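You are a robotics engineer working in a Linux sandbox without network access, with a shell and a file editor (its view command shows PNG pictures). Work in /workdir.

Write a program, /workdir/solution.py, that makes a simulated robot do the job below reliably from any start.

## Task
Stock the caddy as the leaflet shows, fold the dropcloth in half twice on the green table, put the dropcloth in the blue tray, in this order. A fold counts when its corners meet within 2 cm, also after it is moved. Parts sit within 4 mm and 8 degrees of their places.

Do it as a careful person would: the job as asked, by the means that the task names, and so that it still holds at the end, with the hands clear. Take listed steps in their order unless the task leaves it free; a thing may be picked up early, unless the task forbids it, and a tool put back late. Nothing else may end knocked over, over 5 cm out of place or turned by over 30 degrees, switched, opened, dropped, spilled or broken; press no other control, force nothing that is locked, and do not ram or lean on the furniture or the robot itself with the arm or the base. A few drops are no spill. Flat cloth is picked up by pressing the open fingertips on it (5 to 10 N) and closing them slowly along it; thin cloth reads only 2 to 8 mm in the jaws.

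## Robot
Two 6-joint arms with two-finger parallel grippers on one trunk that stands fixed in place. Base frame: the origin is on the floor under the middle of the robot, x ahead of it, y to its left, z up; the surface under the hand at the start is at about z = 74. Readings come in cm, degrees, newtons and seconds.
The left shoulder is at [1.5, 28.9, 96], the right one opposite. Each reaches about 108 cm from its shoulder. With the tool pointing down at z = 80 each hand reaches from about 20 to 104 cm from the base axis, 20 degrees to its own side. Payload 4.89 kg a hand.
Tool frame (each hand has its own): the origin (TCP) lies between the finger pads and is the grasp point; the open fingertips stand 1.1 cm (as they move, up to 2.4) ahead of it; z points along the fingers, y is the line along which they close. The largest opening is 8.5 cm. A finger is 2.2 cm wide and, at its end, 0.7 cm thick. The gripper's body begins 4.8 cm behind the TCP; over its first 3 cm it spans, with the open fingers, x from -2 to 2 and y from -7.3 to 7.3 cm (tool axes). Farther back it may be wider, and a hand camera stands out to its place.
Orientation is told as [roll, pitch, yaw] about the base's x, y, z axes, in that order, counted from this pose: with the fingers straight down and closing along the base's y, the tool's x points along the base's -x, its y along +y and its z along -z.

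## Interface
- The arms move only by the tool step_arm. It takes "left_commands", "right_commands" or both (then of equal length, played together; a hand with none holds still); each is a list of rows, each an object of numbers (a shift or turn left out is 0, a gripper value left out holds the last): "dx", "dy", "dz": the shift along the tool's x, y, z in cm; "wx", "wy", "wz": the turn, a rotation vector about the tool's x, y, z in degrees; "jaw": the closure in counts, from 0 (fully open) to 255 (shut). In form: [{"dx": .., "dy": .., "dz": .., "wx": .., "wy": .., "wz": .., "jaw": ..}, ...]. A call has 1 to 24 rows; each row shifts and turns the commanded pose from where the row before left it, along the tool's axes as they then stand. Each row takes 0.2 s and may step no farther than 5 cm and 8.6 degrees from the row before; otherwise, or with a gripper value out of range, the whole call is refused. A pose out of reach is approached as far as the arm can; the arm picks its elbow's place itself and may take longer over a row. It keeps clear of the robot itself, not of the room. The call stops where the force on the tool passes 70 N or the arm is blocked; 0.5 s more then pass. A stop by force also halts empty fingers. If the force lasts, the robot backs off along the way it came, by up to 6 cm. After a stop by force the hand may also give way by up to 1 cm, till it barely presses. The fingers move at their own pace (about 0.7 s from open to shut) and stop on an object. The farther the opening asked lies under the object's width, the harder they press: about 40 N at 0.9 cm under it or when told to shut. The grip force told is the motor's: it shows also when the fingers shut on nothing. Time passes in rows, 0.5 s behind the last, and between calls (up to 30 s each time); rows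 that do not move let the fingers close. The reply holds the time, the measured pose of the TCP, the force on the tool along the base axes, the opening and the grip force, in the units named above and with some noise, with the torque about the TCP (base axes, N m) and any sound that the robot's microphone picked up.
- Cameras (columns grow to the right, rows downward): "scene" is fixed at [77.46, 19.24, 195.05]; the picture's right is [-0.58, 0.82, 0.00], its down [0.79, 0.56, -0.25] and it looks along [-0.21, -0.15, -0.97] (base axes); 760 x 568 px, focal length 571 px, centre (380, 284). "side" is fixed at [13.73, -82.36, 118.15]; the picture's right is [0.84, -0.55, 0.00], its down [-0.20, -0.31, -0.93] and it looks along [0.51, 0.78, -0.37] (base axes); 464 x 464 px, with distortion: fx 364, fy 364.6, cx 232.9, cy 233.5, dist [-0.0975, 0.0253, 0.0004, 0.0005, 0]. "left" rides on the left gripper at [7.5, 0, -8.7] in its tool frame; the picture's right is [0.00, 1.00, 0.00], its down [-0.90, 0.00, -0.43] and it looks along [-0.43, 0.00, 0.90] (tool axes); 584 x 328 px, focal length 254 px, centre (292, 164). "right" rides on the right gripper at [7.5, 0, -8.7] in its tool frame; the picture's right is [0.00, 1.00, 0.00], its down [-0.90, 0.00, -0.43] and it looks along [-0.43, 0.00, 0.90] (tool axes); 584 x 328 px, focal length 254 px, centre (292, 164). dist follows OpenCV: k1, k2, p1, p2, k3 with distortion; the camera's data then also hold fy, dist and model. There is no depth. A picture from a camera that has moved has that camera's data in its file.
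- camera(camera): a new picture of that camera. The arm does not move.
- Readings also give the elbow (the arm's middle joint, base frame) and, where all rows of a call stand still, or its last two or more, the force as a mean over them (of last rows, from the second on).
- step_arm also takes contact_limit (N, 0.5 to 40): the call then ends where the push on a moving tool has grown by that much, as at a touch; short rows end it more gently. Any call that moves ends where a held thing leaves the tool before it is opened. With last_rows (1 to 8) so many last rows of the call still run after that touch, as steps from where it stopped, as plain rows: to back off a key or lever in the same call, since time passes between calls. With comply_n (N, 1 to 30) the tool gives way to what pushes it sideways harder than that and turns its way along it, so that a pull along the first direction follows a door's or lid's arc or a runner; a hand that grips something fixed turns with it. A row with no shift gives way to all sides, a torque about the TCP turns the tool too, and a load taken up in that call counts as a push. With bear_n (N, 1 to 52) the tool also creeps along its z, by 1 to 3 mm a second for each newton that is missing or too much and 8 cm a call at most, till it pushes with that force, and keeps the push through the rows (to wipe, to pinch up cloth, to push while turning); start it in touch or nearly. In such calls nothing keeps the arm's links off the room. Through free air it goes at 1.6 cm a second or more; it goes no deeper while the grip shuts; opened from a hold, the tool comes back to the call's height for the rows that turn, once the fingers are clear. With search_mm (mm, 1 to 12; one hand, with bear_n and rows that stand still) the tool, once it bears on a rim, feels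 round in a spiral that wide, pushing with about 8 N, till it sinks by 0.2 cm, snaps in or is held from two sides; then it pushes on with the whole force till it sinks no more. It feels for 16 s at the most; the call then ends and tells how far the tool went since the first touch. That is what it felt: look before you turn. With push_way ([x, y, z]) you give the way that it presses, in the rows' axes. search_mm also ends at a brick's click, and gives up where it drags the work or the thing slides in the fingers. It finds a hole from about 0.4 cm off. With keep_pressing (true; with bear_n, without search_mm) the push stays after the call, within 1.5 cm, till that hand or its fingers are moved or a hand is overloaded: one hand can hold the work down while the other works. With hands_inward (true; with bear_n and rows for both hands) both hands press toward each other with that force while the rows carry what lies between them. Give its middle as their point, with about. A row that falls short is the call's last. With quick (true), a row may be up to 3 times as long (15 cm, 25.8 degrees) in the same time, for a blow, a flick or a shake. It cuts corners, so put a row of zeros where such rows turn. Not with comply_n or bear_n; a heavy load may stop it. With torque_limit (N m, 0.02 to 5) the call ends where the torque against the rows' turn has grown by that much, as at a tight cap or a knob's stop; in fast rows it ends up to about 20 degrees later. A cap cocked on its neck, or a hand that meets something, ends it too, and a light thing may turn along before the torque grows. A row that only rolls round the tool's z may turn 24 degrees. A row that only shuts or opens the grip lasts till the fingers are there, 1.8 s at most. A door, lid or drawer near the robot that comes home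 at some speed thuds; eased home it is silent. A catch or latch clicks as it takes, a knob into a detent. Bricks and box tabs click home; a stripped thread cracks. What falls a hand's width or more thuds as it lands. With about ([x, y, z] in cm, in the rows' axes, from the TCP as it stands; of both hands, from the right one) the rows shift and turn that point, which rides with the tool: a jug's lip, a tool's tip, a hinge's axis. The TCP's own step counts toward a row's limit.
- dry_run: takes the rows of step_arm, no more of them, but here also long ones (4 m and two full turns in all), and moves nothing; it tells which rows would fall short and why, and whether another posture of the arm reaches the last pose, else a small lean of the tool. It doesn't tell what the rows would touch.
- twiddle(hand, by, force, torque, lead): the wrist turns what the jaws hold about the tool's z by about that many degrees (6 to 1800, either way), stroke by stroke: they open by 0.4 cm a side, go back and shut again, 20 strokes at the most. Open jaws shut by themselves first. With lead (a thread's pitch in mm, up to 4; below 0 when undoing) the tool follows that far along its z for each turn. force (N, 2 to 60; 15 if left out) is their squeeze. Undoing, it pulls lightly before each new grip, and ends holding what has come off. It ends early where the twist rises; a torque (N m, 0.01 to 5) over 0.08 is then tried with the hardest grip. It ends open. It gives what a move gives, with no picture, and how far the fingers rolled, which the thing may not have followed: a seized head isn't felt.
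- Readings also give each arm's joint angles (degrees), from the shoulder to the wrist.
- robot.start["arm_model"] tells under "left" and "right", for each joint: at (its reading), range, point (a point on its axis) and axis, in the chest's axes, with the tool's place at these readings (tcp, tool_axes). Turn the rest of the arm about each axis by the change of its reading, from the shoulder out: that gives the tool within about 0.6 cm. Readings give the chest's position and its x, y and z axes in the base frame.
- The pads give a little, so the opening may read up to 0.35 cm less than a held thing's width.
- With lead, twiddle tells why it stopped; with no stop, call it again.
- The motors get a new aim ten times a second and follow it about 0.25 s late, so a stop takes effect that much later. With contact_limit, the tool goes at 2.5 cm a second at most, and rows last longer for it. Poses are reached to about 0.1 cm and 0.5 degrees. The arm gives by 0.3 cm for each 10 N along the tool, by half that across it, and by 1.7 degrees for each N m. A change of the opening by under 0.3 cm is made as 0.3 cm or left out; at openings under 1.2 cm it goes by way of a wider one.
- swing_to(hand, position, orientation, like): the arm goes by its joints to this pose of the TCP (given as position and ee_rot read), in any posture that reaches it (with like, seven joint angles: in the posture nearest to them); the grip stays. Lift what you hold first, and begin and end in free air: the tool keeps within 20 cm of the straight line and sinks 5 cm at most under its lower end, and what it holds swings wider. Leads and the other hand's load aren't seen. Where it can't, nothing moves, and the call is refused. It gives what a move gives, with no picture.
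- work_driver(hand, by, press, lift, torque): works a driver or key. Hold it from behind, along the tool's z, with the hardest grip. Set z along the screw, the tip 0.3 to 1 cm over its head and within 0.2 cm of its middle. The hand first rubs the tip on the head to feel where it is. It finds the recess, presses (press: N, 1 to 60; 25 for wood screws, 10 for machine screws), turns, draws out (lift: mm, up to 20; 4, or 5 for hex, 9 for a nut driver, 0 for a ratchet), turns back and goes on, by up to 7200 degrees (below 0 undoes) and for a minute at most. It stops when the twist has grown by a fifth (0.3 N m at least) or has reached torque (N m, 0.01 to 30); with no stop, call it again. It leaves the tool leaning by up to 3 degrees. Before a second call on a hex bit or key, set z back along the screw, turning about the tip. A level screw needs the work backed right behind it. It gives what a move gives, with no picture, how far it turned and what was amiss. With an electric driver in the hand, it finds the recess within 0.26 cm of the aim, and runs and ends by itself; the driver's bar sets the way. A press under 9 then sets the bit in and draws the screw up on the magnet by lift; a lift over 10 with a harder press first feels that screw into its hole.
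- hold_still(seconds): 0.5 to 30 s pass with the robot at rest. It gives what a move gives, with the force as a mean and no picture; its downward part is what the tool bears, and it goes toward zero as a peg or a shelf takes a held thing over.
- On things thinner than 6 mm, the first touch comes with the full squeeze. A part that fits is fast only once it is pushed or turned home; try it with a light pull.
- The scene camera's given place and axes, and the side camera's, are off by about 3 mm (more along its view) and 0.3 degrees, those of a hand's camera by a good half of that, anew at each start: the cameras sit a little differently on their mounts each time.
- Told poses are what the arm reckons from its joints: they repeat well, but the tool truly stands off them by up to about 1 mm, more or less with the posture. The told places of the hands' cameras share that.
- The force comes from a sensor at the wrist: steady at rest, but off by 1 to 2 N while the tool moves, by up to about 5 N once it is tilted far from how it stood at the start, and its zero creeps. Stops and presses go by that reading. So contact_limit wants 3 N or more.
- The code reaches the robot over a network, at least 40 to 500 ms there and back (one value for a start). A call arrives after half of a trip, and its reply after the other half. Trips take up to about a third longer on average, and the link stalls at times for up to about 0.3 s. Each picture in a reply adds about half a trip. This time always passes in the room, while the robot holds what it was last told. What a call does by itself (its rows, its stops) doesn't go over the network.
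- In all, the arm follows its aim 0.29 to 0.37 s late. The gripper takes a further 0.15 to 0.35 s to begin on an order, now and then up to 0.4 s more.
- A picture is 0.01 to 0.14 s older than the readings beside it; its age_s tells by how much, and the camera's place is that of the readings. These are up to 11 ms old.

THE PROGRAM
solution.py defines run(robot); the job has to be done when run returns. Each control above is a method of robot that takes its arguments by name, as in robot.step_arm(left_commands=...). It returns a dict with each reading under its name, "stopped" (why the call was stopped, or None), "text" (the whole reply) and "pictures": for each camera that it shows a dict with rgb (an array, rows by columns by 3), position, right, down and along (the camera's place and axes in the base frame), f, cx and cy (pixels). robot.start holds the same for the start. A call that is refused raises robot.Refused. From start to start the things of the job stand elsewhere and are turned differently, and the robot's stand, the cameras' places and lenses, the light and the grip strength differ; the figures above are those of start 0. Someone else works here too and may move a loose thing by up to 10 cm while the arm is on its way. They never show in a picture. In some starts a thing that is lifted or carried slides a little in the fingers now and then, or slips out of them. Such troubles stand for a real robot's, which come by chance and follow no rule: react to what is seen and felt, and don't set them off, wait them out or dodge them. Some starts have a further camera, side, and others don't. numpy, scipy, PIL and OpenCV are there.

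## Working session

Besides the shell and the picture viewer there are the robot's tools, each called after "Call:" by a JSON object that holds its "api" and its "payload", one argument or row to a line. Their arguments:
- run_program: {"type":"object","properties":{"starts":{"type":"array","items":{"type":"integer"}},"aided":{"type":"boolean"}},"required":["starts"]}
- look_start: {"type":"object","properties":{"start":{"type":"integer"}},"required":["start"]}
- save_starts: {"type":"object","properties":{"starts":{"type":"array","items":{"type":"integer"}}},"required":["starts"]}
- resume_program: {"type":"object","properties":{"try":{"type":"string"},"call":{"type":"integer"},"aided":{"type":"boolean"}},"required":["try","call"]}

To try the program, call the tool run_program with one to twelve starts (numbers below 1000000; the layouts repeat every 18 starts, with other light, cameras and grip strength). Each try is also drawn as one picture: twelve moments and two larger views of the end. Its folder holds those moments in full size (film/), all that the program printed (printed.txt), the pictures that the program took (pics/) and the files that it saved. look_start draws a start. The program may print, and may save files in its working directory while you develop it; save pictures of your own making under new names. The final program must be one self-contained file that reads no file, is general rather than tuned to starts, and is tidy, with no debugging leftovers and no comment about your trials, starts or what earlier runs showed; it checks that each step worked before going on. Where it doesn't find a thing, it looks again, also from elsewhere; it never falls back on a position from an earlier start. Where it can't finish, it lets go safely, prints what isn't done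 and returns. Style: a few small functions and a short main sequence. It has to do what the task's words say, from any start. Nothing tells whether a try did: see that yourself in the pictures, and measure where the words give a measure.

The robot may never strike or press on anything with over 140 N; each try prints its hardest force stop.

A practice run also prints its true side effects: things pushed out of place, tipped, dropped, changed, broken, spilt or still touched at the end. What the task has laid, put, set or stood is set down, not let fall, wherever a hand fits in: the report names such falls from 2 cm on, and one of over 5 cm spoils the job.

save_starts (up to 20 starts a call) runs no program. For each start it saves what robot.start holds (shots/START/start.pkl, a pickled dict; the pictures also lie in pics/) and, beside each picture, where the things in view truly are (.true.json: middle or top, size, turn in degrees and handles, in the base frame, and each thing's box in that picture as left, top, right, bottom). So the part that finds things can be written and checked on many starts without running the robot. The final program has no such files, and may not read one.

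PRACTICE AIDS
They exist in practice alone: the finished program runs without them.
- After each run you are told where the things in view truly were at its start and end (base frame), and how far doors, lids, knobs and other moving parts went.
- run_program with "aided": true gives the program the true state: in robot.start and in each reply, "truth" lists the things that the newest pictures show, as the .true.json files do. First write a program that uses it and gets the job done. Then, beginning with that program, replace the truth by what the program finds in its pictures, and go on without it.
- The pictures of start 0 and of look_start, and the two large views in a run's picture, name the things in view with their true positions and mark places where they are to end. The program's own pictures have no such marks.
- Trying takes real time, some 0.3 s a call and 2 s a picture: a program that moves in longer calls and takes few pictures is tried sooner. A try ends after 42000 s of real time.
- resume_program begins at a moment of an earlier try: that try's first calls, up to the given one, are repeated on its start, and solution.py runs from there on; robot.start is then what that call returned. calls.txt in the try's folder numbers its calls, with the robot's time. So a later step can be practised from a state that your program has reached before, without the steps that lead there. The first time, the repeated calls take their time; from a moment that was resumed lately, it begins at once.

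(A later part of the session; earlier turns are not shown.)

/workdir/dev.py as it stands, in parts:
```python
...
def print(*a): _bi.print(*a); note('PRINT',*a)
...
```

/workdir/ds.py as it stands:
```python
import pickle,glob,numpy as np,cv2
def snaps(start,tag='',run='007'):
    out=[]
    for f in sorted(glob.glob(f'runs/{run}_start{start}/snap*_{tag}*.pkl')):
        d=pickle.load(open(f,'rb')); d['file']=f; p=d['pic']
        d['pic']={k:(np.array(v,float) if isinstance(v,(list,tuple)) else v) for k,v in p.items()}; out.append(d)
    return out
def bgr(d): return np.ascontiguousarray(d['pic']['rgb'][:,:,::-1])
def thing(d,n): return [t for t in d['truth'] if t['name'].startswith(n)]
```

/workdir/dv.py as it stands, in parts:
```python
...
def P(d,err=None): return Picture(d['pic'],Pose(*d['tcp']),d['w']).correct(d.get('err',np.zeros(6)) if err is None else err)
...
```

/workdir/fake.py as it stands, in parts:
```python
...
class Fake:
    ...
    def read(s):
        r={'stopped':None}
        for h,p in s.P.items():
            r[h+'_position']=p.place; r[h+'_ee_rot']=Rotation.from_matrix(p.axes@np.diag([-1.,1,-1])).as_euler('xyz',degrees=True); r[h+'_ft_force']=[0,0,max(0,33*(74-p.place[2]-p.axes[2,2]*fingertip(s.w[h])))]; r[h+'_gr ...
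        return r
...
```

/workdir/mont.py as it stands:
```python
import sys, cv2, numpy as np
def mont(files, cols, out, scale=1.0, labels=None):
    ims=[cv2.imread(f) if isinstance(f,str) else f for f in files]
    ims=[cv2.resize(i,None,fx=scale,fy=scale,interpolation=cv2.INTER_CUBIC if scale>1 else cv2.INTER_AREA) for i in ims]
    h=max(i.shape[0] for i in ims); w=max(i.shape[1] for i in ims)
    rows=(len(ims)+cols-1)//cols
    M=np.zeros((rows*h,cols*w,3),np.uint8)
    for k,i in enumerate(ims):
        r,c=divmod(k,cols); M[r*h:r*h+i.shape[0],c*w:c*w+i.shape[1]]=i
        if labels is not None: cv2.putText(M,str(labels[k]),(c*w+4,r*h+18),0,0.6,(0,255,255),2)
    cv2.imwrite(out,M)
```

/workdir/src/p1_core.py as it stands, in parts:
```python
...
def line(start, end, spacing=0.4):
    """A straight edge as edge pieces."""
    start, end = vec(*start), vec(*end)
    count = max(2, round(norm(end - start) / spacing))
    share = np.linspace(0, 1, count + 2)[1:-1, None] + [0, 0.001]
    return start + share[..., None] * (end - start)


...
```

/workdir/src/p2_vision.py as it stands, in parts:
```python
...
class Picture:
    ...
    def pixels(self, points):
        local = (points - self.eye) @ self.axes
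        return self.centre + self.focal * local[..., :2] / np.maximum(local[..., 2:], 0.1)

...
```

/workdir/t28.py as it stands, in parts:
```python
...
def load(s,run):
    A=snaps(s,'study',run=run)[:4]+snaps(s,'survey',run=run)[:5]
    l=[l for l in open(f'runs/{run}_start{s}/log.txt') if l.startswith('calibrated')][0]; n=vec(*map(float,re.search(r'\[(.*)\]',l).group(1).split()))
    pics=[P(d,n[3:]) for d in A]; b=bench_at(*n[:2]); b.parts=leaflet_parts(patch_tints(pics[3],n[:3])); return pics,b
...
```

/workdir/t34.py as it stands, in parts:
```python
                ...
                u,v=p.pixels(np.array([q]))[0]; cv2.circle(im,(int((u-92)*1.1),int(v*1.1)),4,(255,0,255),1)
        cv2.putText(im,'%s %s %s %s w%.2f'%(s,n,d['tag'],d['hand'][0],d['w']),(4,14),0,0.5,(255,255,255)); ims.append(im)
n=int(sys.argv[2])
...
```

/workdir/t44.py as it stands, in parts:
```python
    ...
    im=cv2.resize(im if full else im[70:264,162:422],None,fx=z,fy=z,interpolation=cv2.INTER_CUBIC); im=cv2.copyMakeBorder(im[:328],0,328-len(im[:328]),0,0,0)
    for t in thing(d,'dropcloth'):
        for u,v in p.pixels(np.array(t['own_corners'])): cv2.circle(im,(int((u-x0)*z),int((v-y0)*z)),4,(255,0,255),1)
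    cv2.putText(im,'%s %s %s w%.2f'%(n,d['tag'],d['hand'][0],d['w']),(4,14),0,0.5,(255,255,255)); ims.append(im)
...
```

View /workdir/v/a.png

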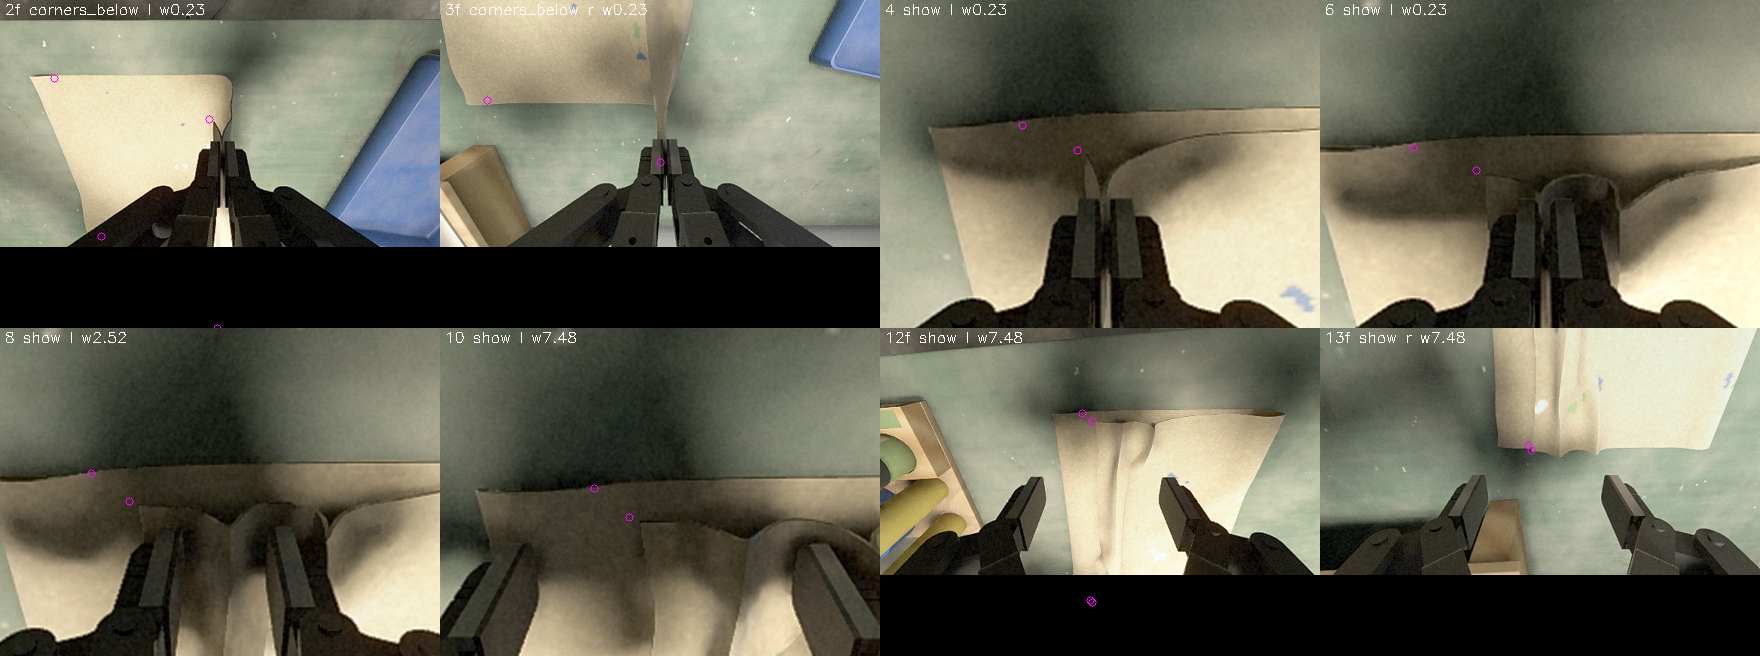

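```bash
cd /workdir && grep -n "folding the cloth" -A75 old_p6_v5.py | cut -c1-200; sed -n 158,182p src/p6_cloth.py; ls runs | sed 's/_start.*//' | uniq -c | tail -8
```

```text
325:# ---------------------------------------------------------------- folding the cloth
326-
327-def first_fold_line(sheet, direction):
328-    """The middles of the long edges, left and right, measured from the corners that trailed; None unless that half lies flat."""
329-    for hem in find_hems(sheet):
330-        if hem.corners == 2 and hem.inward @ direction > 0.8 and abs(norm(hem.left - hem.right) - CLOTH_WIDTH) < 1.5:
331-            runs = [max((straight_run(sheet.outline, corner, side) - corner for side in (1, -1)), key=lambda run: run @ hem.inward)
332-                    for corner in (hem.left, hem.right)]
333-            note("hem", hem, runs)
334-            if all(norm(run) > 28 and unit(run) @ hem.inward > 0.99 for run in runs):
335-                return [corner + hem.inward * CLOTH_LENGTH / 2 + (unit(run) - hem.inward * (unit(run) @ hem.inward)) * CLOTH_LENGTH / 2
336-                        for corner, run in zip((hem.left, hem.right), runs)]
337-    return None
338-
339-
340-def folding_plans(bench, ends, insets, length, opening, choices):
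341-    """Ways to pinch both ends of a fold line, hang the cloth doubled from it and lay it down.
342-
343-    Each choice holds the swing, the hands' yaws, the heading in which the cloth is laid and where its middle comes to lie.
344-    """
345-    along, hang = unit(ends[0] - ends[1]), (length - opening) / 2
346-    for (swing, yaws, facing, middle), tilt in [(choice, V["tilt"] * share) for share in (1, 0.65, 0.3) for choice in choices]:
347-        direction, across = toward(facing), toward(heading(along) - 90)
348-        hold = Hold({hand: pinch_at(end - SIDE[hand] * inset * along, across, yaw, opening)
349-                     for hand, end, inset, yaw in zip(HANDS, ends, insets, yaws)}, swing - heading(across))
350-        end = middle + direction * (hang - length / 4)
351-        if lies_clear(bench, end + 3 * direction, direction, hang + 5 + V["drag"], norm(ends[0] - ends[1]) + 1):
352-            yield hold, *hold.laying(end, direction, hang, V["drag"], tilt), direction, end, tilt
353-
354-
355-def fold_lengthwise(arms, bench, ends):
356-    """Make the first fold; it comes to lie on the left."""
357-    x = np.clip(52, bench.caddy[0] + 7, bench.caddy[0] + 13)
358-    choices = [(swing, (-swing, -swing), 90, vec(x + shift, bench.caddy[1] + side))
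359-               for shift, side, swing in product((0, -3, 3), (37, 35), (-90, 90))]
360-    handle(arms, bench, folding_plans(bench, ends, (V["inset"],) * 2, CLOTH_LENGTH, V["w1"], choices), V["force1"])
361-    let_go_of_cloth(arms, HANDS)
362-
363-
364-def sides_of(sheet):
365-    """The corners of a folded cloth: near right and near left, far right and far left."""
366-    corners, misfit = fit_rectangle(sheet.outline)
367-    note("rectangle", corners, norm(corners - np.roll(corners, 1, 0)), misfit)
368-    pairs = corners[np.argsort(corners[:, 0])].reshape(2, 2, 2)
369-    return np.array([pair[np.argsort(pair[:, 1])] for pair in pairs])
370-
371-
372-def fold_across(arms, bench, sheet):
373-    """Make the second fold; returns the direction in which it comes to lie."""
374-    x = np.clip(50, bench.caddy[0] + 5, bench.caddy[0] + 12)
375-    choices = [(0, (-90, 90), facing, vec(x + shift, lane(bench) + side)) for shift, side, facing in product((0, 4, 8), (3, 0), (0, 180))]
376-    plans = folding_plans(bench, sides_of(sheet).mean(0)[::-1], (V["inset"] + 0.7, V["inset"]), CLOTH_WIDTH, V["w2"], choices)
377-    direction = handle(arms, bench, plans, V["force2"])[3]
378-    let_go_of_cloth(arms, HANDS)
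379-    return direction
380-
381-
382-def carrying_plans(bench, sheet, side, tail, into_tray):
383-    """Ways for the left hand to lift the folded cloth by the middle of one side and lay it in the tray."""
384-    corners = sides_of(sheet)
385-    middles = np.concatenate([corners.mean(0), corners.mean(1)])
386-    edge, other = middles[(middles @ side).argmax()], middles[(middles @ side).argmin()]
387-    inward, length = unit(other - edge), norm(other - edge)
388-    hang = length - tail - V["w3"]
389-    way = inward if tail > 0 else -inward
390-    for near, flip, tilt in product((-45, 135), (0, 180), (32, 20)):
391-        pinch = pinch_at(edge + inward * (tail + V["w3"] / 2), inward, near, V["w3"], 0.5)
392-        swing = wrap(wrap(bench.tray.yaw + 90 * (length < 20.5) - heading(way), 180) + flip) if into_tray else 0
393-        hold, direction = Hold({LEFT: pinch}, swing), toward(heading(way) + swing)
394-        end = (bench.tray.xy if into_tray else vec(np.clip(50, bench.caddy[0] + 7, bench.caddy[0] + 12), lane(bench) + 1)) + direction * (hang - length / 2)
395-        lifting, laying = hold.laying(end, direction, hang + 1, 1, tilt, 0.6 * into_tray)
396-        if into_tray:
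397-            lifting = hold.lifting(end - direction * (hang + 2), hang + 11)
398-            laying = [hold.at(end - direction * (hang + 2), hang + 4)] + laying
399-        yield hold, lifting, laying, direction, end, tilt
400-
    """The way out of the cloth that a hand has laid down."""
    out = shifted(tool, (0, 0, 1.2) - 3.5 * tool.axes[:, 2])
    x, y, z = spread_out(out, vec(0, 0, fingertip(0)))
    return [out, reaching(hand, vec(x, y), z - TABLE + 12, tool_axes(heading(tool.axes[:, 1]) - 90))]


def holds_cloth(arms, hand):
    return 0.08 < arms.width(hand) < 2.5 and arms.squeeze(hand) > 2


def in_turn(stages):
    return {hand: [stage[hand] for stage in stages] for hand in stages[0]}


class Hold:
    """Pinches of one or both hands that carry the cloth as one, and the swing that they are to give it."""

    def __init__(self, pinches, swing, rise=0, stretch=0):
        self.pinches, self.swing = pinches, swing
        ends = [pinch.xy for pinch in pinches.values()]
        self.middle, self.span = np.mean(ends, axis=0), np.hypot(norm(ends[0] - ends[-1]), rise) + stretch
        self.sides = {hand: unit(end - self.middle) / 2 for hand, end in zip(pinches, ends)}

    def at(self, xy, height, share=1, tilt=(0, 0)):
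        """The hands' poses with the middle between their fingertips at a place, after a share of the swing."""
      1 011
     12 012
      1 013
     12 014
     12 015
     12 016
     12 017
      1 018
```

```bash
cd /workdir && for s in 76 81 82 78; do echo == $s; grep -v '^  >' runs/016_start$s/log.txt | awk '/fold_len|F1|hem /{f=1} f' | grep -E 'PINCH|CLOTH|RELEASE|rectangle|PRINT|snap' | cut -c1-230 | sed 's/  snap \([0-9]*\) \([a-z_]*\) \(.\)/[\1 \2 \3]/' | tr '\n' '~' | sed 's/\]~/] /g' | tr '~' '\n' | grep -v 'CLOTH pinched' | head -16 | cut -c1-330; done
```

```text
== 76
[77 take_hold l] [78 take_hold r] PINCH ((l [60.71 33.27] [1.   0.02] 0.29 4.70) (r [61.28  3.62] [1.   0.02] 0.29 3.70))
[83 let_go_of_cloth l] [84 let_go_of_cloth r] CLOTH held ((33.70 -4.20 74.10) (36.60 -4.40 74.20) (69.70 -1.70 74.10) (68.60 -5.00 74.10)) 0.48 77.10 sides [ 2.91 33.21  3.48 34.91] diag [36.09 32.01] [85 look_down l] [86 look_down r] CLOTH seen ((33.80 -4.30 74.10) (36.70 -4.40 74.10) (69.70 -1.70 74.10) (68.60 -5.00 74.10)) 0.
[93 let_go_of_cloth l] [94 let_go_of_cloth r] CLOTH held ((40.40 3.20 74.40) (40.70 3.00 74.10) (41.40 6.20 74.30) (48.80 4.20 74.50)) 0.25 77.50 sides [0.47 3.28 7.67 8.46] diag [3.16 8.2 ] [95 look_down l] [96 look_down r] CLOTH seen ((40.30 3.20 74.40) (40.60 3.00 74.10) (41.40 6.20 74.30) (48.80 4.20 74.50)) 0.26 76.60 sides
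[100 let_go_of_cloth l] CLOTH held ((43.30 6.50 74.10) (48.20 4.30 74.10) (49.10 10.70 74.20) (48.60 2.30 74.60)) 0.22 79.40 sides [5.37 6.46 8.42 6.78] diag [7.16 2.1 ] [101 look_down l] [102 look_down r] CLOTH seen ((43.30 6.50 74.10) (48.20 4.30 74.10) (49.10 10.70 74.20) (48.60 2.30 74.60)) 0.22 79.20 sides [5.37 6.46 8.42 6
[106 let_go_of_cloth l] CLOTH held ((39.50 6.70 74.70) (45.70 13.40 77.30) (51.90 4.10 77.10) (52.90 7.40 79.10)) 0.18 80.40 sides [ 9.49 11.18  3.99 14.12] diag [12.89  9.54] [107 look_down l] [108 look_down r] CLOTH seen ((39.50 7.40 74.60) (45.00 14.10 77.90) (52.10 3.80 76.90) (53.90 7.30 78.80)) 0.19 79.90 sides [ 9.28 12.5
[112 let_go_of_cloth l] CLOTH held ((59.40 55.00 74.70) (52.30 51.40 75.70) (48.30 57.90 75.10) (56.00 67.10 76.50)) 0.16 82.30 sides [ 8.02  7.66 12.08 12.7 ] diag [11.48 16.15] [113 look_down l] CLOTH C2 ((60.60 53.50 74.70) (52.10 51.20 74.60) (48.30 57.90 75.10) (56.30 67.00 76.50)) 0.18 82.10 sides [ 8.81  7.72 12.2  14.28]
== 81
[61 take_hold l] [62 take_hold r] PINCH ((l [70.71 21.26] [1.   0.01] 0.23 39.30) (r [71.06 -9.34] [1.   0.01] 0.23 38.70))
[67 let_go_of_cloth l] [68 let_go_of_cloth r] CLOTH held ((37.40 -14.20 74.70) (38.70 -13.90 74.40) (73.90 -14.30 74.10) (72.90 -14.50 74.20)) 0.50 77.90 sides [ 1.37 35.2   1.02 35.5 ] diag [36.51 34.21] [69 look_down l] [70 look_down r] [71 look_down l] [72 look_down r] [73 look_down l] [74 look_down r] CLOTH seen ((37.40 -14.
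[81 let_go_of_cloth l] [82 let_go_of_cloth r] CLOTH held ((43.30 -6.80 74.10) (41.10 0.30 74.70) (52.00 -0.60 74.10) (47.60 -7.20 74.10)) 0.26 78.60 sides [ 7.46 10.95  7.93  4.32] diag [10.68  9.94] [83 look_down l] [84 look_down r] CLOTH seen ((42.90 -6.70 74.10) (41.10 0.40 74.80) (51.90 -0.60 74.10) (47.50 -7.20 74.10)) 0.26
[88 let_go_of_cloth l] CLOTH held ((45.70 -8.70 74.10) (40.00 5.50 74.50) (45.40 -2.30 74.10) (49.20 -6.40 74.10)) 0.21 79.10 sides [15.31  9.5   5.59  4.19] diag [ 6.41 15.05] [89 look_down l] [90 look_down r] CLOTH seen ((45.60 -8.90 74.10) (39.90 5.50 74.60) (45.30 -2.30 74.10) (49.30 -6.40 74.10)) 0.21 79.00 sides [15.5   9.
[94 let_go_of_cloth l] CLOTH held ((50.80 7.30 75.20) (51.80 7.70 74.10) (53.10 2.70 74.10) (55.80 -1.20 74.30)) 0.15 82.70 sides [1.54 5.17 4.75 9.9 ] diag [5.26 9.76] [95 look_down l] [96 look_down r] CLOTH seen ((50.80 7.20 74.70) (51.80 7.70 74.10) (53.10 2.70 74.10) (55.90 -1.10 74.60)) 0.16 82.70 sides [1.27 5.17 4.75 9.74
[100 let_go_of_cloth l] CLOTH held ((58.90 36.60 74.50) (56.90 31.70 75.10) (52.50 37.80 74.50) (56.10 36.70 74.70)) 0.14 83.20 sides [5.33 7.55 3.77 2.81] diag [6.51 5.08] [101 look_down l] CLOTH C2 ((59.00 36.60 74.50) (56.60 31.90 76.00) (52.50 37.80 74.50) (56.10 36.70 74.70)) 0.16 82.40 sides [5.49 7.34 3.77 2.91] diag [6.6
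== 82
[67 take_hold l] [68 take_hold r] PINCH ((l [72.2  20.71] [0.99 0.11] 0.29 12.20) (r [ 75.74 -10.81] [0.99 0.11] 0.29 7.90))
[73 let_go_of_cloth l] [74 let_go_of_cloth r] CLOTH held ((78.70 -14.80 74.10) (78.10 -11.20 74.10) (43.10 -14.30 74.20) (43.90 -15.00 74.10)) 0.48 78.50 sides [ 3.65 35.14  1.07 34.8 ] diag [35.6  34.41] [75 look_down l] [76 look_down r] [77 look_down l] [78 look_down r] [79 look_down l] [80 look_down r] CLOTH seen ((78.70 -14.
[87 let_go_of_cloth l] [88 let_go_of_cloth r] CLOTH held ((55.50 -10.90 74.10) (61.00 5.50 74.10) (47.80 -3.70 74.20) (50.50 -9.60 74.10)) 0.24 78.70 sides [17.3  16.09  6.49  5.17] diag [10.54 18.39] [89 look_down l] [90 look_down r] CLOTH seen ((55.40 -10.90 74.10) (61.00 5.50 74.10) (47.80 -3.80 74.20) (50.30 -9.70 74.10)) 0.
[94 let_go_of_cloth l] CLOTH held ((59.60 2.00 76.40) (58.00 -5.90 74.10) (45.00 -8.30 74.10) (55.40 2.50 78.50)) 0.19 80.90 sides [ 8.38 13.22 15.63  4.72] diag [18.01  9.83] [95 look_down l] [96 look_down r] CLOTH seen ((59.30 3.00 75.80) (58.00 -5.90 74.10) (45.00 -8.30 74.20) (54.80 4.70 76.40)) 0.21 80.80 sides [ 9.15 13.22
[100 let_go_of_cloth l] CLOTH held ((57.90 3.80 75.10) (58.40 -8.60 74.10) (44.50 -7.30 74.20) (57.70 5.20 77.90)) 0.20 80.50 sides [12.45 13.96 18.55  3.14] diag [17.42 14.33] [101 look_down l] [102 look_down r] CLOTH seen ((57.90 3.80 74.90) (58.40 -8.60 74.10) (44.50 -7.30 74.20) (57.20 4.90 77.20)) 0.21 80.50 sides [12.44 13
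[106 let_go_of_cloth l] CLOTH held ((49.30 37.30 74.50) (63.60 34.70 80.00) (54.80 43.90 75.10) (55.10 23.40 75.30)) 0.25 80.90 sides [15.54 13.64 20.5  15.08] diag [ 8.61 14.9 ] [107 look_down l] CLOTH C2 ((49.30 37.30 74.50) (72.90 32.10 76.00) (54.80 43.90 75.20) (55.10 23.40 75.30)) 0.28 80.60 sides [24.21 21.62 20.5  15.08]
== 78
PINCH ((l [91.9  28.95] [-0.74 -0.67] 0.41 37.60))
[71 handle l] CLOTH hung ((45.20 -13.80 105.50) (48.00 -2.40 79.40) (57.90 -8.30 88.50) (48.40 -11.30 132.40)) 0.13 134.50 sides [28.62 14.68 45.02 27.2 ] diag [21.92 53.74] [72 look_down r] CLOTH seen ((76.60 8.60 74.70) (50.00 8.30 74.10) (67.60 3.40 74.80) (92.40 24.70 89.20)) 0.35 91.20 sides [26.61 18.28 35.72 26.82] diag [
[73 handle l] CLOTH hung ((53.00 4.50 98.10) (44.90 -15.70 112.40) (51.60 -8.10 88.90) (45.80 27.90 114.00)) 0.27 116.40 sides [26.04 25.59 44.27 29.19] diag [15.66 43.64] RELEASE ((l [83.15 27.82] 6.00 0.36))
[74 look_down l] CLOTH seen ((78.70 5.00 75.30) (82.70 -15.70 78.30) (64.40 -9.00 74.70) (85.30 28.20 75.00)) 0.38 82.20 sides [21.3  19.82 42.67 24.12] diag [20.02 44.1 ] PRINT opening the cloth: the next corner does not show
RELEASE ((r [74.15  7.31] 7.00 0.27))
[75 look_down l] [76 look_down r] [77 look_down l] [78 look_down r] CLOTH seen ((77.80 3.50 75.20) (68.80 4.30 75.20) (65.20 -10.80 74.10) (85.10 26.00 74.80)) 0.25 81.10 sides [ 9.04 15.56 41.84 23.66] diag [19.09 27.14] PINCH ((l [79.85  5.58] [-0.9   0.43] 0.20 38.00))
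[79 handle l] CLOTH hung ((48.80 -11.30 134.10) (45.90 -6.90 89.30) (49.20 -14.40 77.90) (39.80 -7.30 102.70)) 0.09 134.10 sides [45.11 14.04 27.46 32.91] diag [56.29 14.73] [80 look_down r] CLOTH seen ((92.80 24.50 90.70) (66.10 8.80 74.40) (56.20 -4.80 74.10) (73.30 20.00 74.50)) 0.28 90.70 sides [35.   16.82 30.13 25.75] diag
[81 handle l] CLOTH hung ((46.30 28.40 115.80) (49.50 -2.10 86.90) (43.80 -17.60 112.70) (39.90 9.80 90.80)) 0.20 115.80 sides [42.14 30.63 35.29 31.81] diag [46.17 15.78] RELEASE ((l [83.15 28.29] 6.00 0.15))
[82 look_down l] CLOTH seen ((88.20 28.30 74.70) (57.70 -2.40 74.10) (81.60 -17.50 78.70) (59.80 10.10 75.30)) 0.47 81.40 sides [43.28 28.64 35.33 33.74] diag [46.45 12.73] PINCH ((l [62.16 -2.59] [0.99 0.11] 0.24 38.20))
[83 handle l] CLOTH hung ((45.70 29.60 75.80) (43.20 24.10 119.10) (42.20 -0.80 119.70) (50.50 -1.80 78.10)) 0.12 123.10 sides [43.72 24.93 42.43 31.85] diag [53.51 49.04] RELEASE ((l [92.15 23.71] 1.80 0.24) (r [92.15 -1.61] 1.83 0.20))
[84 let_go_of_cloth l] [85 let_go_of_cloth r] CLOTH held ((49.00 29.60 74.10) (90.90 24.70 74.20) (90.20 -0.60 74.70) (52.40 -5.00 74.10)) 0.80 77.90 sides [42.19 25.31 38.06 34.77] diag [51.09 48.62] 
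```

```bash
cd /workdir && cat > t45.py <<'E'
exec(open('dv.py').read())
import sys
# usage: ncols zoom run:snap ...  full frames
ims=[]; z=float(sys.argv[2])
for a in sys.argv[3:]:
    run,ns=a.split(':')
    for n in ns.split(','):
        f=glob.glob(f'runs/{run}*/snap{int(n):03d}*.pkl')[0]; d=pickle.load(open(f,'rb')); im=bgr(d); p=P(d)
        im=(255*(im/255)**0.75).astype(np.uint8); im=cv2.resize(im,None,fx=z,fy=z,interpolation=cv2.INTER_AREA if z<1 else cv2.INTER_CUBIC)
        for t in thing(d,'dropcloth'):
            for u,v in p.pixels(np.array(t['own_corners'])): cv2.circle(im,(int(u*z),int(v*z)),3,(255,0,255),1)
        cv2.putText(im,'%s %s %s %s w%.2f'%(run[-3:],n,d['tag'],d['hand'][0],d['w']),(4,14),0,0.5,(255,255,255)); ims.append(im)
n=int(sys.argv[1])
while len(ims)%n: ims.append(ims[0]*0)
cv2.imwrite('v/a.png',np.vstack([np.hstack(ims[i:i+n]) for i in range(0,len(ims),n)]))
E
python3 t45.py 4 0.8 016_start76:79,81,83,86,89,90,91,92,93,94,95,96 016_start81:63,65,67,70,77,78,79,80,81,82,83,84; grep -E 'snap (7[7-9]|8[0-9]|9[0-6]) |PINCH|CLOTH' runs/016_start76/log.txt | tail -62 | head -32 | cut -c1-200
```

```text
CLOTH hung ((25.50 10.20 117.90) (28.60 28.90 119.60) (30.30 32.00 92.10) (32.40 17.40 95.30)) 0.14 123.70 sides [19.03 27.73 15.09 24.7 ] diag [34.12 27.15]
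CLOTH held ((75.40 11.60 74.60) (76.60 29.10 74.60) (50.90 33.30 74.10) (54.80 17.70 74.10)) 0.49 78.50 sides [17.54 26.05 16.08 21.49] diag [32.73 24.61]
CLOTH seen ((75.60 11.60 74.60) (76.10 29.40 74.20) (50.90 33.30 74.10) (54.80 17.70 74.10)) 0.50 78.40 sides [17.81 25.5  16.08 21.68] diag [32.88 24.3 ]
PINCH ((l [54.09 30.25] [ 0.73 -0.68] 0.20 22.60))
CLOTH hung ((28.90 -5.60 75.20) (35.30 -12.10 104.20) (34.10 -6.80 130.20) (32.10 -4.20 84.10)) 0.08 133.20 sides [30.4  26.56 46.22  9.56] diag [55.26 21.83]
CLOTH seen ((33.70 2.10 74.30) (69.70 18.90 74.10) (77.70 29.10 87.10) (50.90 9.60 74.10)) 0.36 90.00 sides [39.73 18.36 35.6  18.77] diag [53.19 20.97]
PINCH ((r [36.97  4.54] [0.88 0.48] 0.23 21.50))
CLOTH hung ((29.80 -14.70 112.40) (34.10 21.40 89.10) (31.10 35.50 112.20) (28.10 -1.70 85.20)) 0.20 115.30 sides [43.18 27.23 46.06 30.19] diag [50.22 24.18]
CLOTH seen ((67.60 -13.80 78.20) (53.40 20.90 74.10) (69.10 38.70 74.10) (43.20 -1.80 75.90)) 0.55 81.30 sides [37.72 23.73 48.11 27.29] diag [52.68 24.95]
PINCH ((l [46.98 -0.6 ] [0.91 0.41] 0.23 21.80))
CLOTH hung ((27.90 3.70 119.30) (26.70 3.20 77.90) (30.60 36.20 77.90) (27.80 30.00 119.90)) 0.12 123.20 sides [41.42 33.23 42.55 26.31] diag [52.7  49.83]
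CLOTH held ((75.90 4.00 74.40) (36.40 0.90 74.90) (35.70 35.90 74.50) (75.60 30.00 75.00)) 0.80 78.00 sides [39.62 35.01 40.34 26.01] diag [51.32 48.82]
CLOTH seen ((76.20 1.60 77.90) (36.40 0.90 74.90) (35.70 35.90 74.50) (75.40 29.30 74.20)) 0.81 77.90 sides [39.92 35.01 40.25 27.96] diag [53.18 48.25]
  snap 77 take_hold l
  snap 78 take_hold r
PINCH ((l [60.71 33.27] [1.   0.02] 0.29 4.70) (r [61.28  3.62] [1.   0.02] 0.29 3.70))
  snap 79 take_hold l
  snap 80 take_hold r
CLOTH pinched ((73.50 0.60 77.40) (38.90 1.00 74.90) (38.10 36.00 74.40) (73.10 29.70 74.30)) 0.73 78.10 sides [34.69 35.01 35.56 29.27] diag [50.15 44.65]
  snap 81 handle l
  snap 82 handle r
CLOTH hung ((34.30 -6.40 75.70) (35.70 -6.50 75.60) (69.70 -2.70 75.90) (67.90 -5.90 75.60)) 0.10 100.70 sides [ 1.41 34.21  3.68 33.6 ] diag [35.59 32.21]
  snap 83 let_go_of_cloth l
  snap 84 let_go_of_cloth r
CLOTH held ((33.70 -4.20 74.10) (36.60 -4.40 74.20) (69.70 -1.70 74.10) (68.60 -5.00 74.10)) 0.48 77.10 sides [ 2.91 33.21  3.48 34.91] diag [36.09 32.01]
  snap 85 look_down l
  snap 86 look_down r
CLOTH seen ((33.80 -4.30 74.10) (36.70 -4.40 74.10) (69.70 -1.70 74.10) (68.60 -5.00 74.10)) 0.49 75.80 sides [ 2.9  33.11  3.48 34.81] diag [35.99 31.91]
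CLOTH F1 ((33.80 -4.30 74.10) (36.70 -4.40 74.10) (69.70 -1.70 74.10) (68.60 -5.00 74.10)) 0.49 75.80 sides [ 2.9  33.11  3.48 34.81] diag [35.99 31.91]
  snap 87 take_hold l
  snap 88 take_hold r
PINCH ((l [52.19 17.12] [ 1.   -0.01] 0.52 16.60) (r [51.93 -3.41] [ 1.   -0.01] 0.68 6.40))
```

View /workdir/v/a.png

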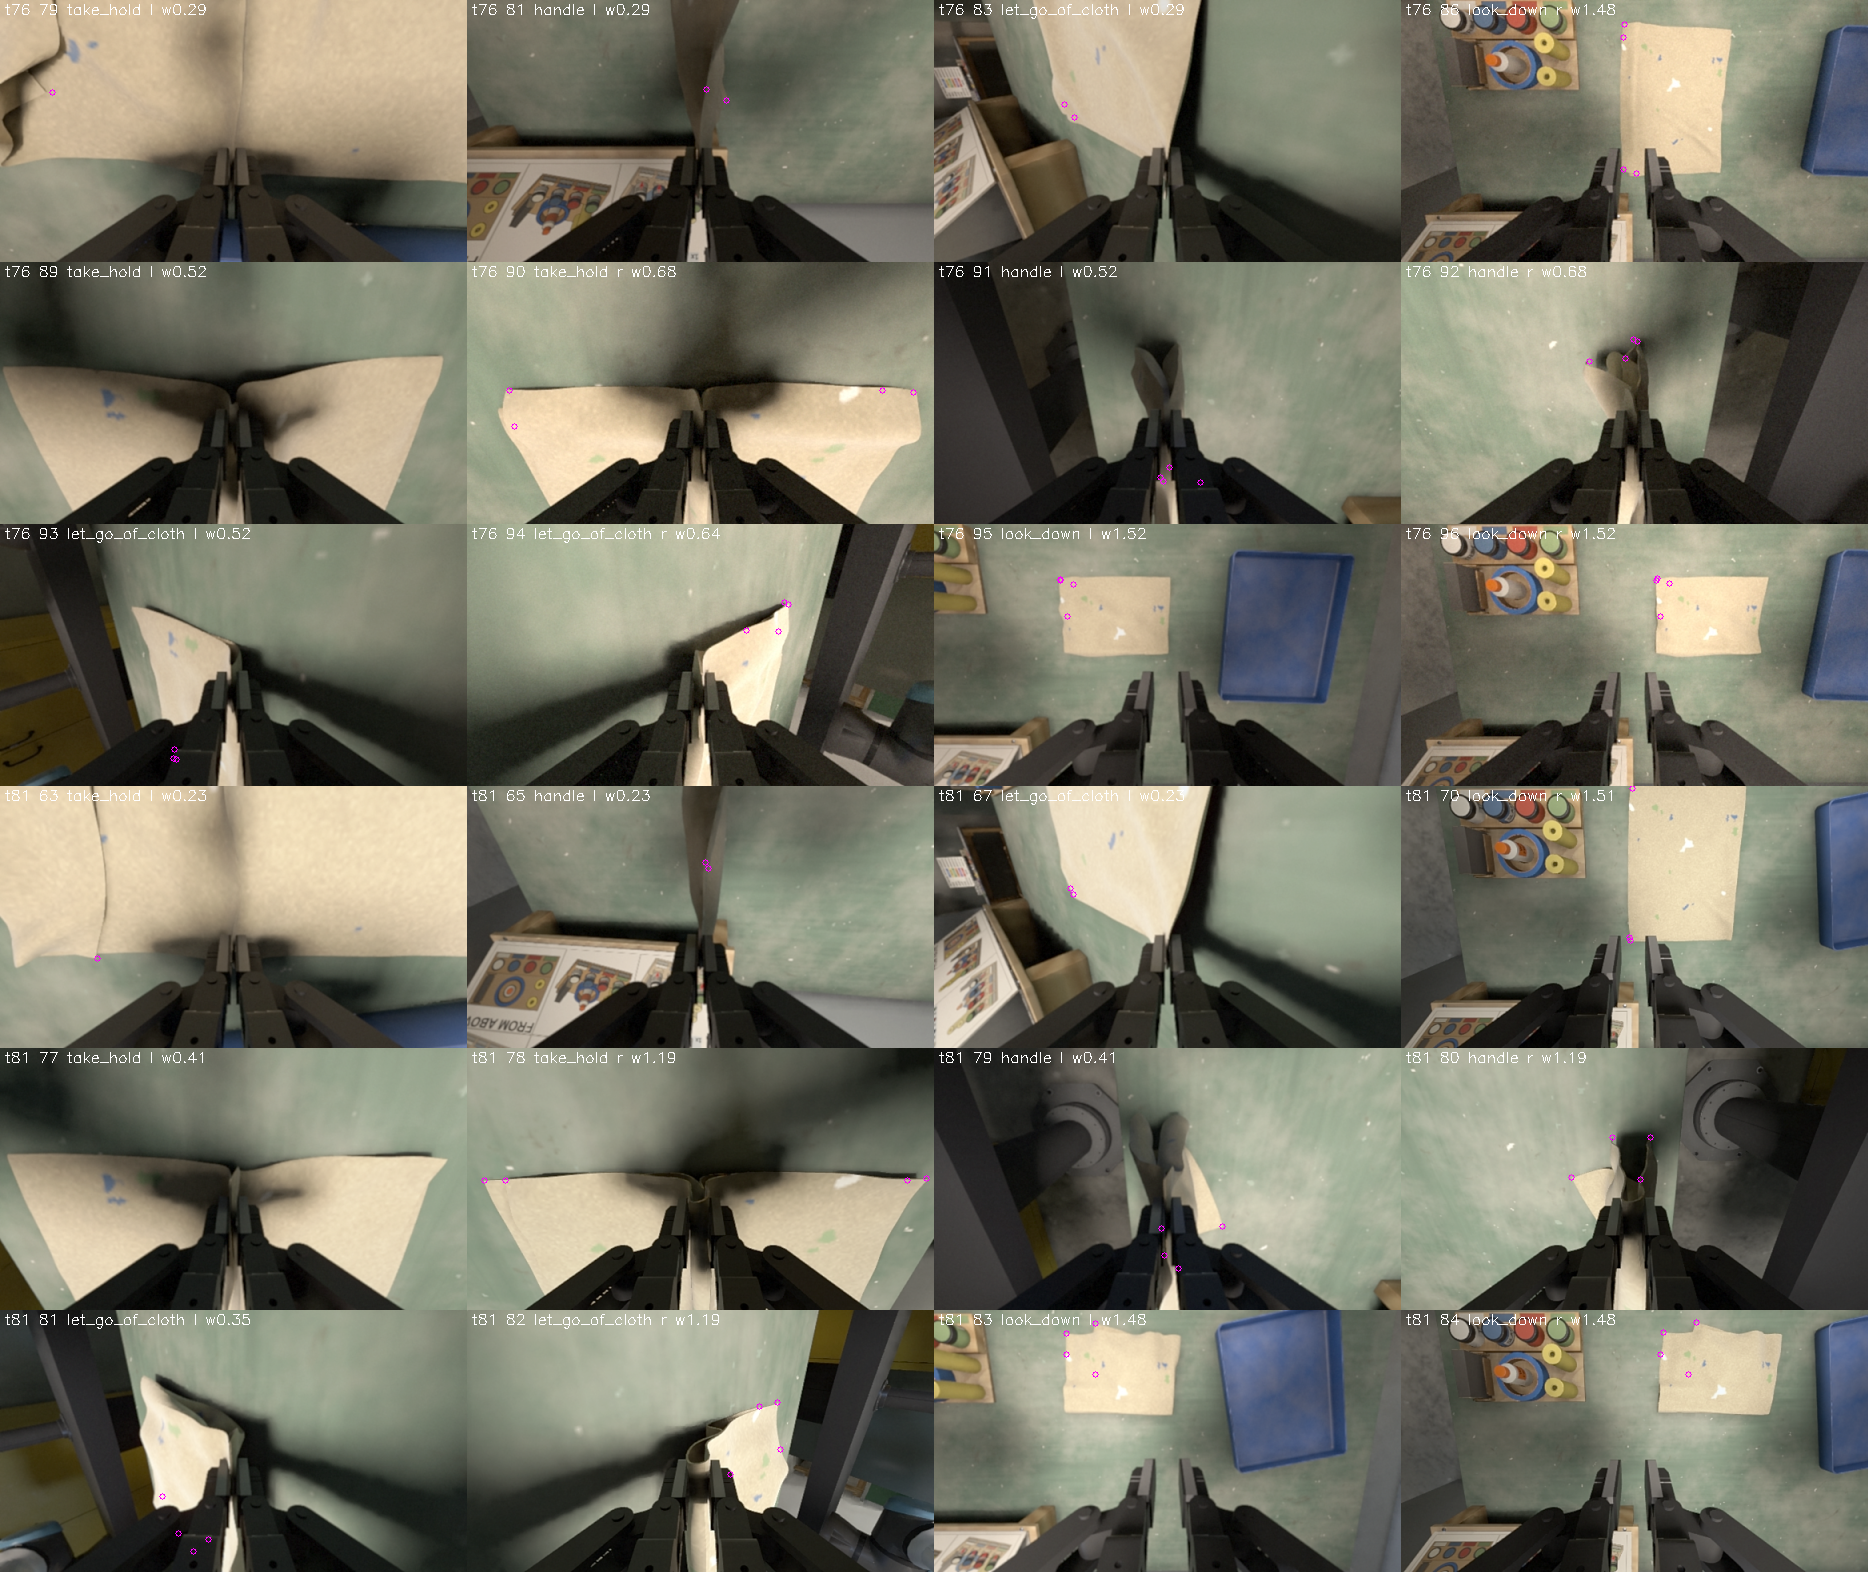

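```bash
cd /workdir && python3 - <<'E'
import pickle,cv2,numpy as np,glob
L=pickle.load(open('layouts.pkl','rb'))
print({k:(round(v[0][0]-13.4,1),round(v[0][1],1)) for k,v in L.items()})
ks=sorted(L,key=lambda k:L[k][0][0])
ims=[]
for k in ks[:3]:
    fs=sorted(glob.glob(f'shots/{k}/pics/*.png')); print(k,fs)
    for f in fs:
        if 'scene' in f or 'side' in f:
            im=cv2.imread(f); ims.append(cv2.resize(im,(int(im.shape[1]*500/im.shape[0]),500)))
cv2.imwrite('v/a.png',np.hstack(ims[:3]))
E
cat fake.py | head -70; cat dv.py | head -40
```

```text
{0: (np.float64(30.6), np.float64(-28.0)), 1: (np.float64(40.6), np.float64(-23.0)), 2: (np.float64(20.6), np.float64(-23.0)), 3: (np.float64(25.6), np.float64(-33.0)), 4: (np.float64(25.6), np.float64(-28.0)), 5: (np.float64(25.6), np.float64(-38.0)), 6: (np.float64(40.6), np.float64(-33.0)), 7: (np.float64(25.6), np.float64(-33.0)), 8: (np.float64(35.6), np.float64(-33.0)), 9: (np.float64(35.6), np.float64(-38.0)), 10: (np.float64(40.6), np.float64(-38.0)), 11: (np.float64(30.6), np.float64(-33.0)), 12: (np.float64(40.6), np.float64(-48.0)), 13: (np.float64(25.6), np.float64(-48.0)), 14: (np.float64(35.6), np.float64(-33.0)), 15: (np.float64(25.6), np.float64(-48.0)), 16: (np.float64(30.6), np.float64(-38.0)), 17: (np.float64(30.6), np.float64(-33.0))}
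2 ['shots/2/pics/000_left.png', 'shots/2/pics/000_right.png', 'shots/2/pics/000_scene.png', 'shots/2/pics/000_side.png']
3 ['shots/3/pics/000_left.png', 'shots/3/pics/000_right.png', 'shots/3/pics/000_scene.png', 'shots/3/pics/000_side.png']
4 ['shots/4/pics/000_left.png', 'shots/4/pics/000_right.png', 'shots/4/pics/000_scene.png', 'shots/4/pics/000_side.png']
exec(open('dv.py').read())
import sys
AM=pickle.load(open('shots/0/start.pkl','rb'))['arm_model']; LAY=pickle.load(open('layouts.pkl','rb'))
J=[0,1,3,4,5,6]
def rot(a,t):
    K=np.array([[0,-a[2],a[1]],[a[2],0,-a[0]],[-a[1],a[0],0]]); return np.eye(3)+np.sin(t)*K+(1-np.cos(t))*K@K
def fk(h,q):
    m=AM[h]; R=np.eye(3); p=np.zeros(3); ax=[]; pt=[]
    for k,j in enumerate(J):
        a=unit(np.array(m['axis'][j])); c=np.array(m['point'][j])+(0,0,96); ax.append(R@a); pt.append(R@c+p)
        r=rot(a,np.radians(q[k]-m['at'][j])); p=p+R@(c-r@c); R=R@r
    return R@(np.array(m['tcp'])+(0,0,96))+p,R@np.array(m['tool_axes']).T,np.array(ax),np.array(pt)
def ik(h,q,pose):
    rg=np.array(AM[h]['range'])[J]
    for _ in range(12):
        p,R,ax,pt=fk(h,q); e=np.r_[pose.place-p,30*Rotation.from_matrix(pose.axes@R.T).as_rotvec()]
        if norm(e)<0.05: break
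        Jc=np.r_[np.cross(ax,p-pt).T,30*ax.T]
        q=np.clip(q+np.degrees(np.linalg.solve(Jc.T@Jc+0.05*np.eye(6),Jc.T@e)).clip(-15,15),rg[:,0],rg[:,1])
    return q,norm(e)<0.3
def track(h,q,a,b):
    n=1+int(max(norm(b.place-a.place)/8,norm(turn_between(a.axes,b.axes))/15))
    for k in range(n):
        q,ok=ik(h,q,between(a,b,(k+1)/n))
        if not ok: return q,False
    return q,True
VERB=False
def truth(*a): return None
def note(*a):
    if VERB and isinstance(a[0],str) and a[0] in('PLAN',): print('  ',*[np.round(x,0) if isinstance(x,float) else x for x in a[1:]])
def step_pose(P,row): return compose(P,Pose(vec(*[row.get(n,0) for n in('dx','dy','dz')]),turn(vec(*[row.get(n,0) for n in('wx','wy','wz')]))))
class Fake:
    class Refused(Exception): pass
    def __init__(s):
        s.q={h:np.array(AM[h]['at'])[J] for h in HANDS}; s.P={h:Pose(*fk(h,s.q[h])[:2]) for h in HANDS}; s.w={LEFT:8.5,RIGHT:8.5}; s.start=s.read(); s.fails=[]; s.rows=0
    def read(s):
        r={'stopped':None}
        for h,p in s.P.items():
            r[h+'_position']=p.place; r[h+'_ee_rot']=Rotation.from_matrix(p.axes@np.diag([-1.,1,-1])).as_euler('xyz',degrees=True); r[h+'_ft_force']=[0,0,max(0,33*(74-p.place[2]-p.axes[2,2]*fingertip(s.w[h])))]; r[h+'_grip_width']=max(s.w[h],0.3); r[h+'_grip_force']=30
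        return r
    def dry_run(s,**k):
        for h in HANDS:
            P,q=s.P[h],s.q[h]; rows=k.get(h+'_commands',[])
            if len(rows)>24 or sum(norm(vec(r['dx'],r['dy'],r['dz'])) for r in rows)>400: print('REFUSED'); raise s.Refused()
            for i,row in enumerate(rows):
                N=step_pose(P,row); q,ok=track(h,q,P,N); P=N
                if not ok: s.fails.append((h[0],i,np.round(N.place).tolist(),np.round(q).tolist())); return {'text':'short'}
        return {'text':'ok'}
    def camera(s,camera): return {'pictures':{camera:S0['pic']}}
    def step_arm(s,**k):
        for h in HANDS:
            for row in k.get(h+'_commands',[]):
                N=step_pose(s.P[h],row); s.q[h],ok=ik(h,s.q[h],N); s.P[h]=N
                if 'jaw' in row: s.w[h]=8.52-0.0334*row['jaw']
            assert len(k.get(h+'_commands',[]))<=24
        s.rows+=max(len(k.get(h+'_commands',[])) for h in HANDS)+3
        r=s.read()
        if VERB: print('   ',*[(np.round(spread_out(s.P[h],vec(0,0,fingertip(s.w[h])))-(0,0,74),1).tolist(),np.round(r[h+'_ee_rot']).astype(int).tolist()) for h in HANDS if h+'_commands' in k],round(s.w[LEFT],1),*[x for x in k if 'comm' not in x])
        return r
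S0=snaps(25,'',run='011')[0]
def poly(*c):
    c=[vec(*p) for p in c]; o=np.concatenate([np.linspace(a,b,int(norm(a-b)/0.2),endpoint=False) for a,b in zip(c,c[1:]+c[:1])])
    return Sheet(o,abs(cv2.contourArea(o.astype(np.float32))),o.mean(0),find_tips(o),True)
def rect(mid,lx,ly,yaw=0): return poly(*[placed(vec(i*lx/2,j*ly/2,0),mid,yaw)[:2] for i,j in((-1,-1),(1,-1),(1,1),(-1,1))])
def bench_of(k):
    c,T=LAY[k]; b=bench_at(*c[:2]); t=[t for t in T if 'tray' in t['name']][0]
    b.tray=Solid(vec(*t['top'][:2]),wrap(t['yaw']+90,180),vec(14.3,10.3),2,TABLE,TABLE+4)
    b.parts=leaflet_parts(np.random.rand(4,3))
    for p in b.parts: p.seated=True
    return b,np.array([t for t in T if t['name']=='dropcloth'][0]['own_corners'])[:,:2]
import glob
def note(*a): pass
for f in sorted(glob.glob('/workdir/src/p[1-8]*.py')): exec(compile(open(f).read(),f,'exec'))
from ds import *
from mont import mont
import time
np.set_printoptions(precision=2,suppress=True,linewidth=200)
def P(d,err=None): return Picture(d['pic'],Pose(*d['tcp']),d['w']).correct(d.get('err',np.zeros(6)) if err is None else err)
def draw(pic,edges,solids=(),gain=1,s=2,col=(0,0,255),im=None):
    if im is None: im=cv2.resize((np.clip(pic.rgb[:,:,::-1]*gain/255,0,1)**0.7*255).astype(np.uint8),None,fx=s,fy=s,interpolation=cv2.INTER_CUBIC)
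    for u,v in pic.pixels(edges[pic.shows(edges[:,0],solids),0]): cv2.circle(im,(int(u*s*16-8),int(v*s*16-8)),10,col,-1,cv2.LINE_AA,4)
    return im
def bench_at(cx,cy): return Bench(vec(cx,cy,0),vec(cx-13.4,cy-19.9),vec(cx+35.8,cy+3),[])
def show_sheet(pics,bench,sheet=None,c=None,half=(30,36),cell=0.15,marks=()):
    grid=level_grid(bench.corner+(30,62),half,TABLE+0.2,cell)
    acc=np.zeros(grid.shape); n=np.zeros(grid.shape[:2])
    for p in pics:
        s=p.shows(grid); acc+=p.colours(grid)*s[...,None]; n+=s
    im=np.ascontiguousarray((acc/np.maximum(n,1)[...,None]).astype(np.uint8)[:,:,::-1])
    px=lambda xy:tuple(int(v) for v in ((xy[:2]-grid[0,0,:2])/cell)[::-1])
    if sheet:
        for q in sheet.outline[::3]: cv2.circle(im,px(q),0,(0,0,255))
        for t in sheet.tips: cv2.line(im,px(t.xy),px(t.xy+3*t.inward),(255,0,0),1); cv2.putText(im,'%d'%(t.quality*100),px(t.xy-2*t.inward),0,0.4,(0,255,255))
        cv2.putText(im,'%d %s'%(sheet.area,sheet.whole),(4,14),0,0.45,(255,255,255))
    if c is not None:
        for k,q in enumerate(c): cv2.circle(im,px(vec(*q)),3,(255,0,255),1)
    for q in marks: cv2.circle(im,px(vec(*q)),6,(0,255,0),2)
    return im
```

View /workdir/v/a.png

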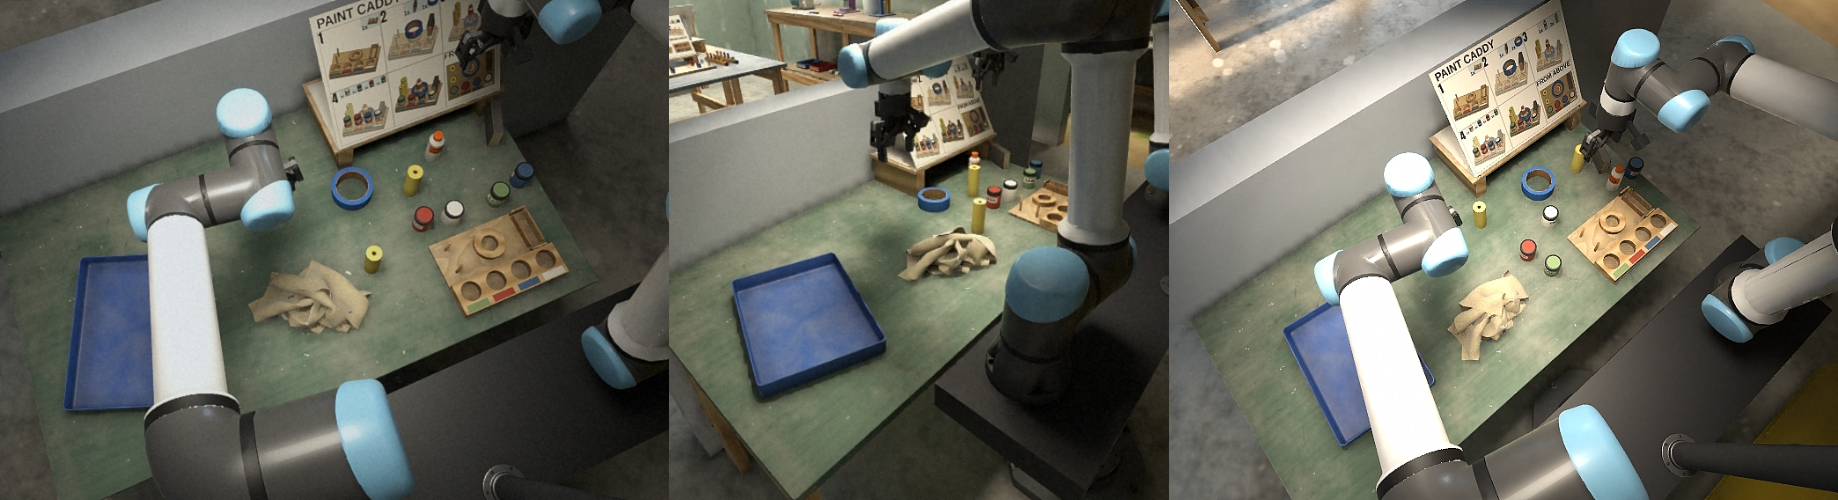

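```bash
cd /workdir && python3 - <<'E'
exec(open('dv.py').read())
import pickle
ims=[]
for k in (2,3,0,1):
    d=pickle.load(open(f'shots/{k}/start.pkl','rb'))['pictures']['scene']
    R=np.array([d['right'],d['down'],d['along']]); C=np.array(d['position'])
    xs,ys=np.meshgrid(np.arange(-10,50,0.25),np.arange(-60,60,0.25),indexing='xy')
    Pn=np.stack([xs,ys,78+0*xs],-1); q=(Pn-C)@R.T
    u=(d['f']*q[...,0]/q[...,2]+d['cx']).astype(np.float32); v=(d['f']*q[...,1]/q[...,2]+d['cy']).astype(np.float32)
    im=cv2.remap(np.ascontiguousarray(d['rgb'][:,:,::-1]),u,v,cv2.INTER_LINEAR); im=(255*(im/255)**0.5).astype(np.uint8)
    for x in (10,15,20,25): cv2.line(im,(int((x+10)*4),0),(int((x+10)*4),15),(0,0,255),1); cv2.line(im,(int((x+10)*4),230),(int((x+10)*4),250),(0,0,255),1)
    ims.append(cv2.resize(im,None,fx=1.5,fy=1.5))
cv2.imwrite('v/a.png',np.hstack(ims))
E
```

```text
(no output)
```

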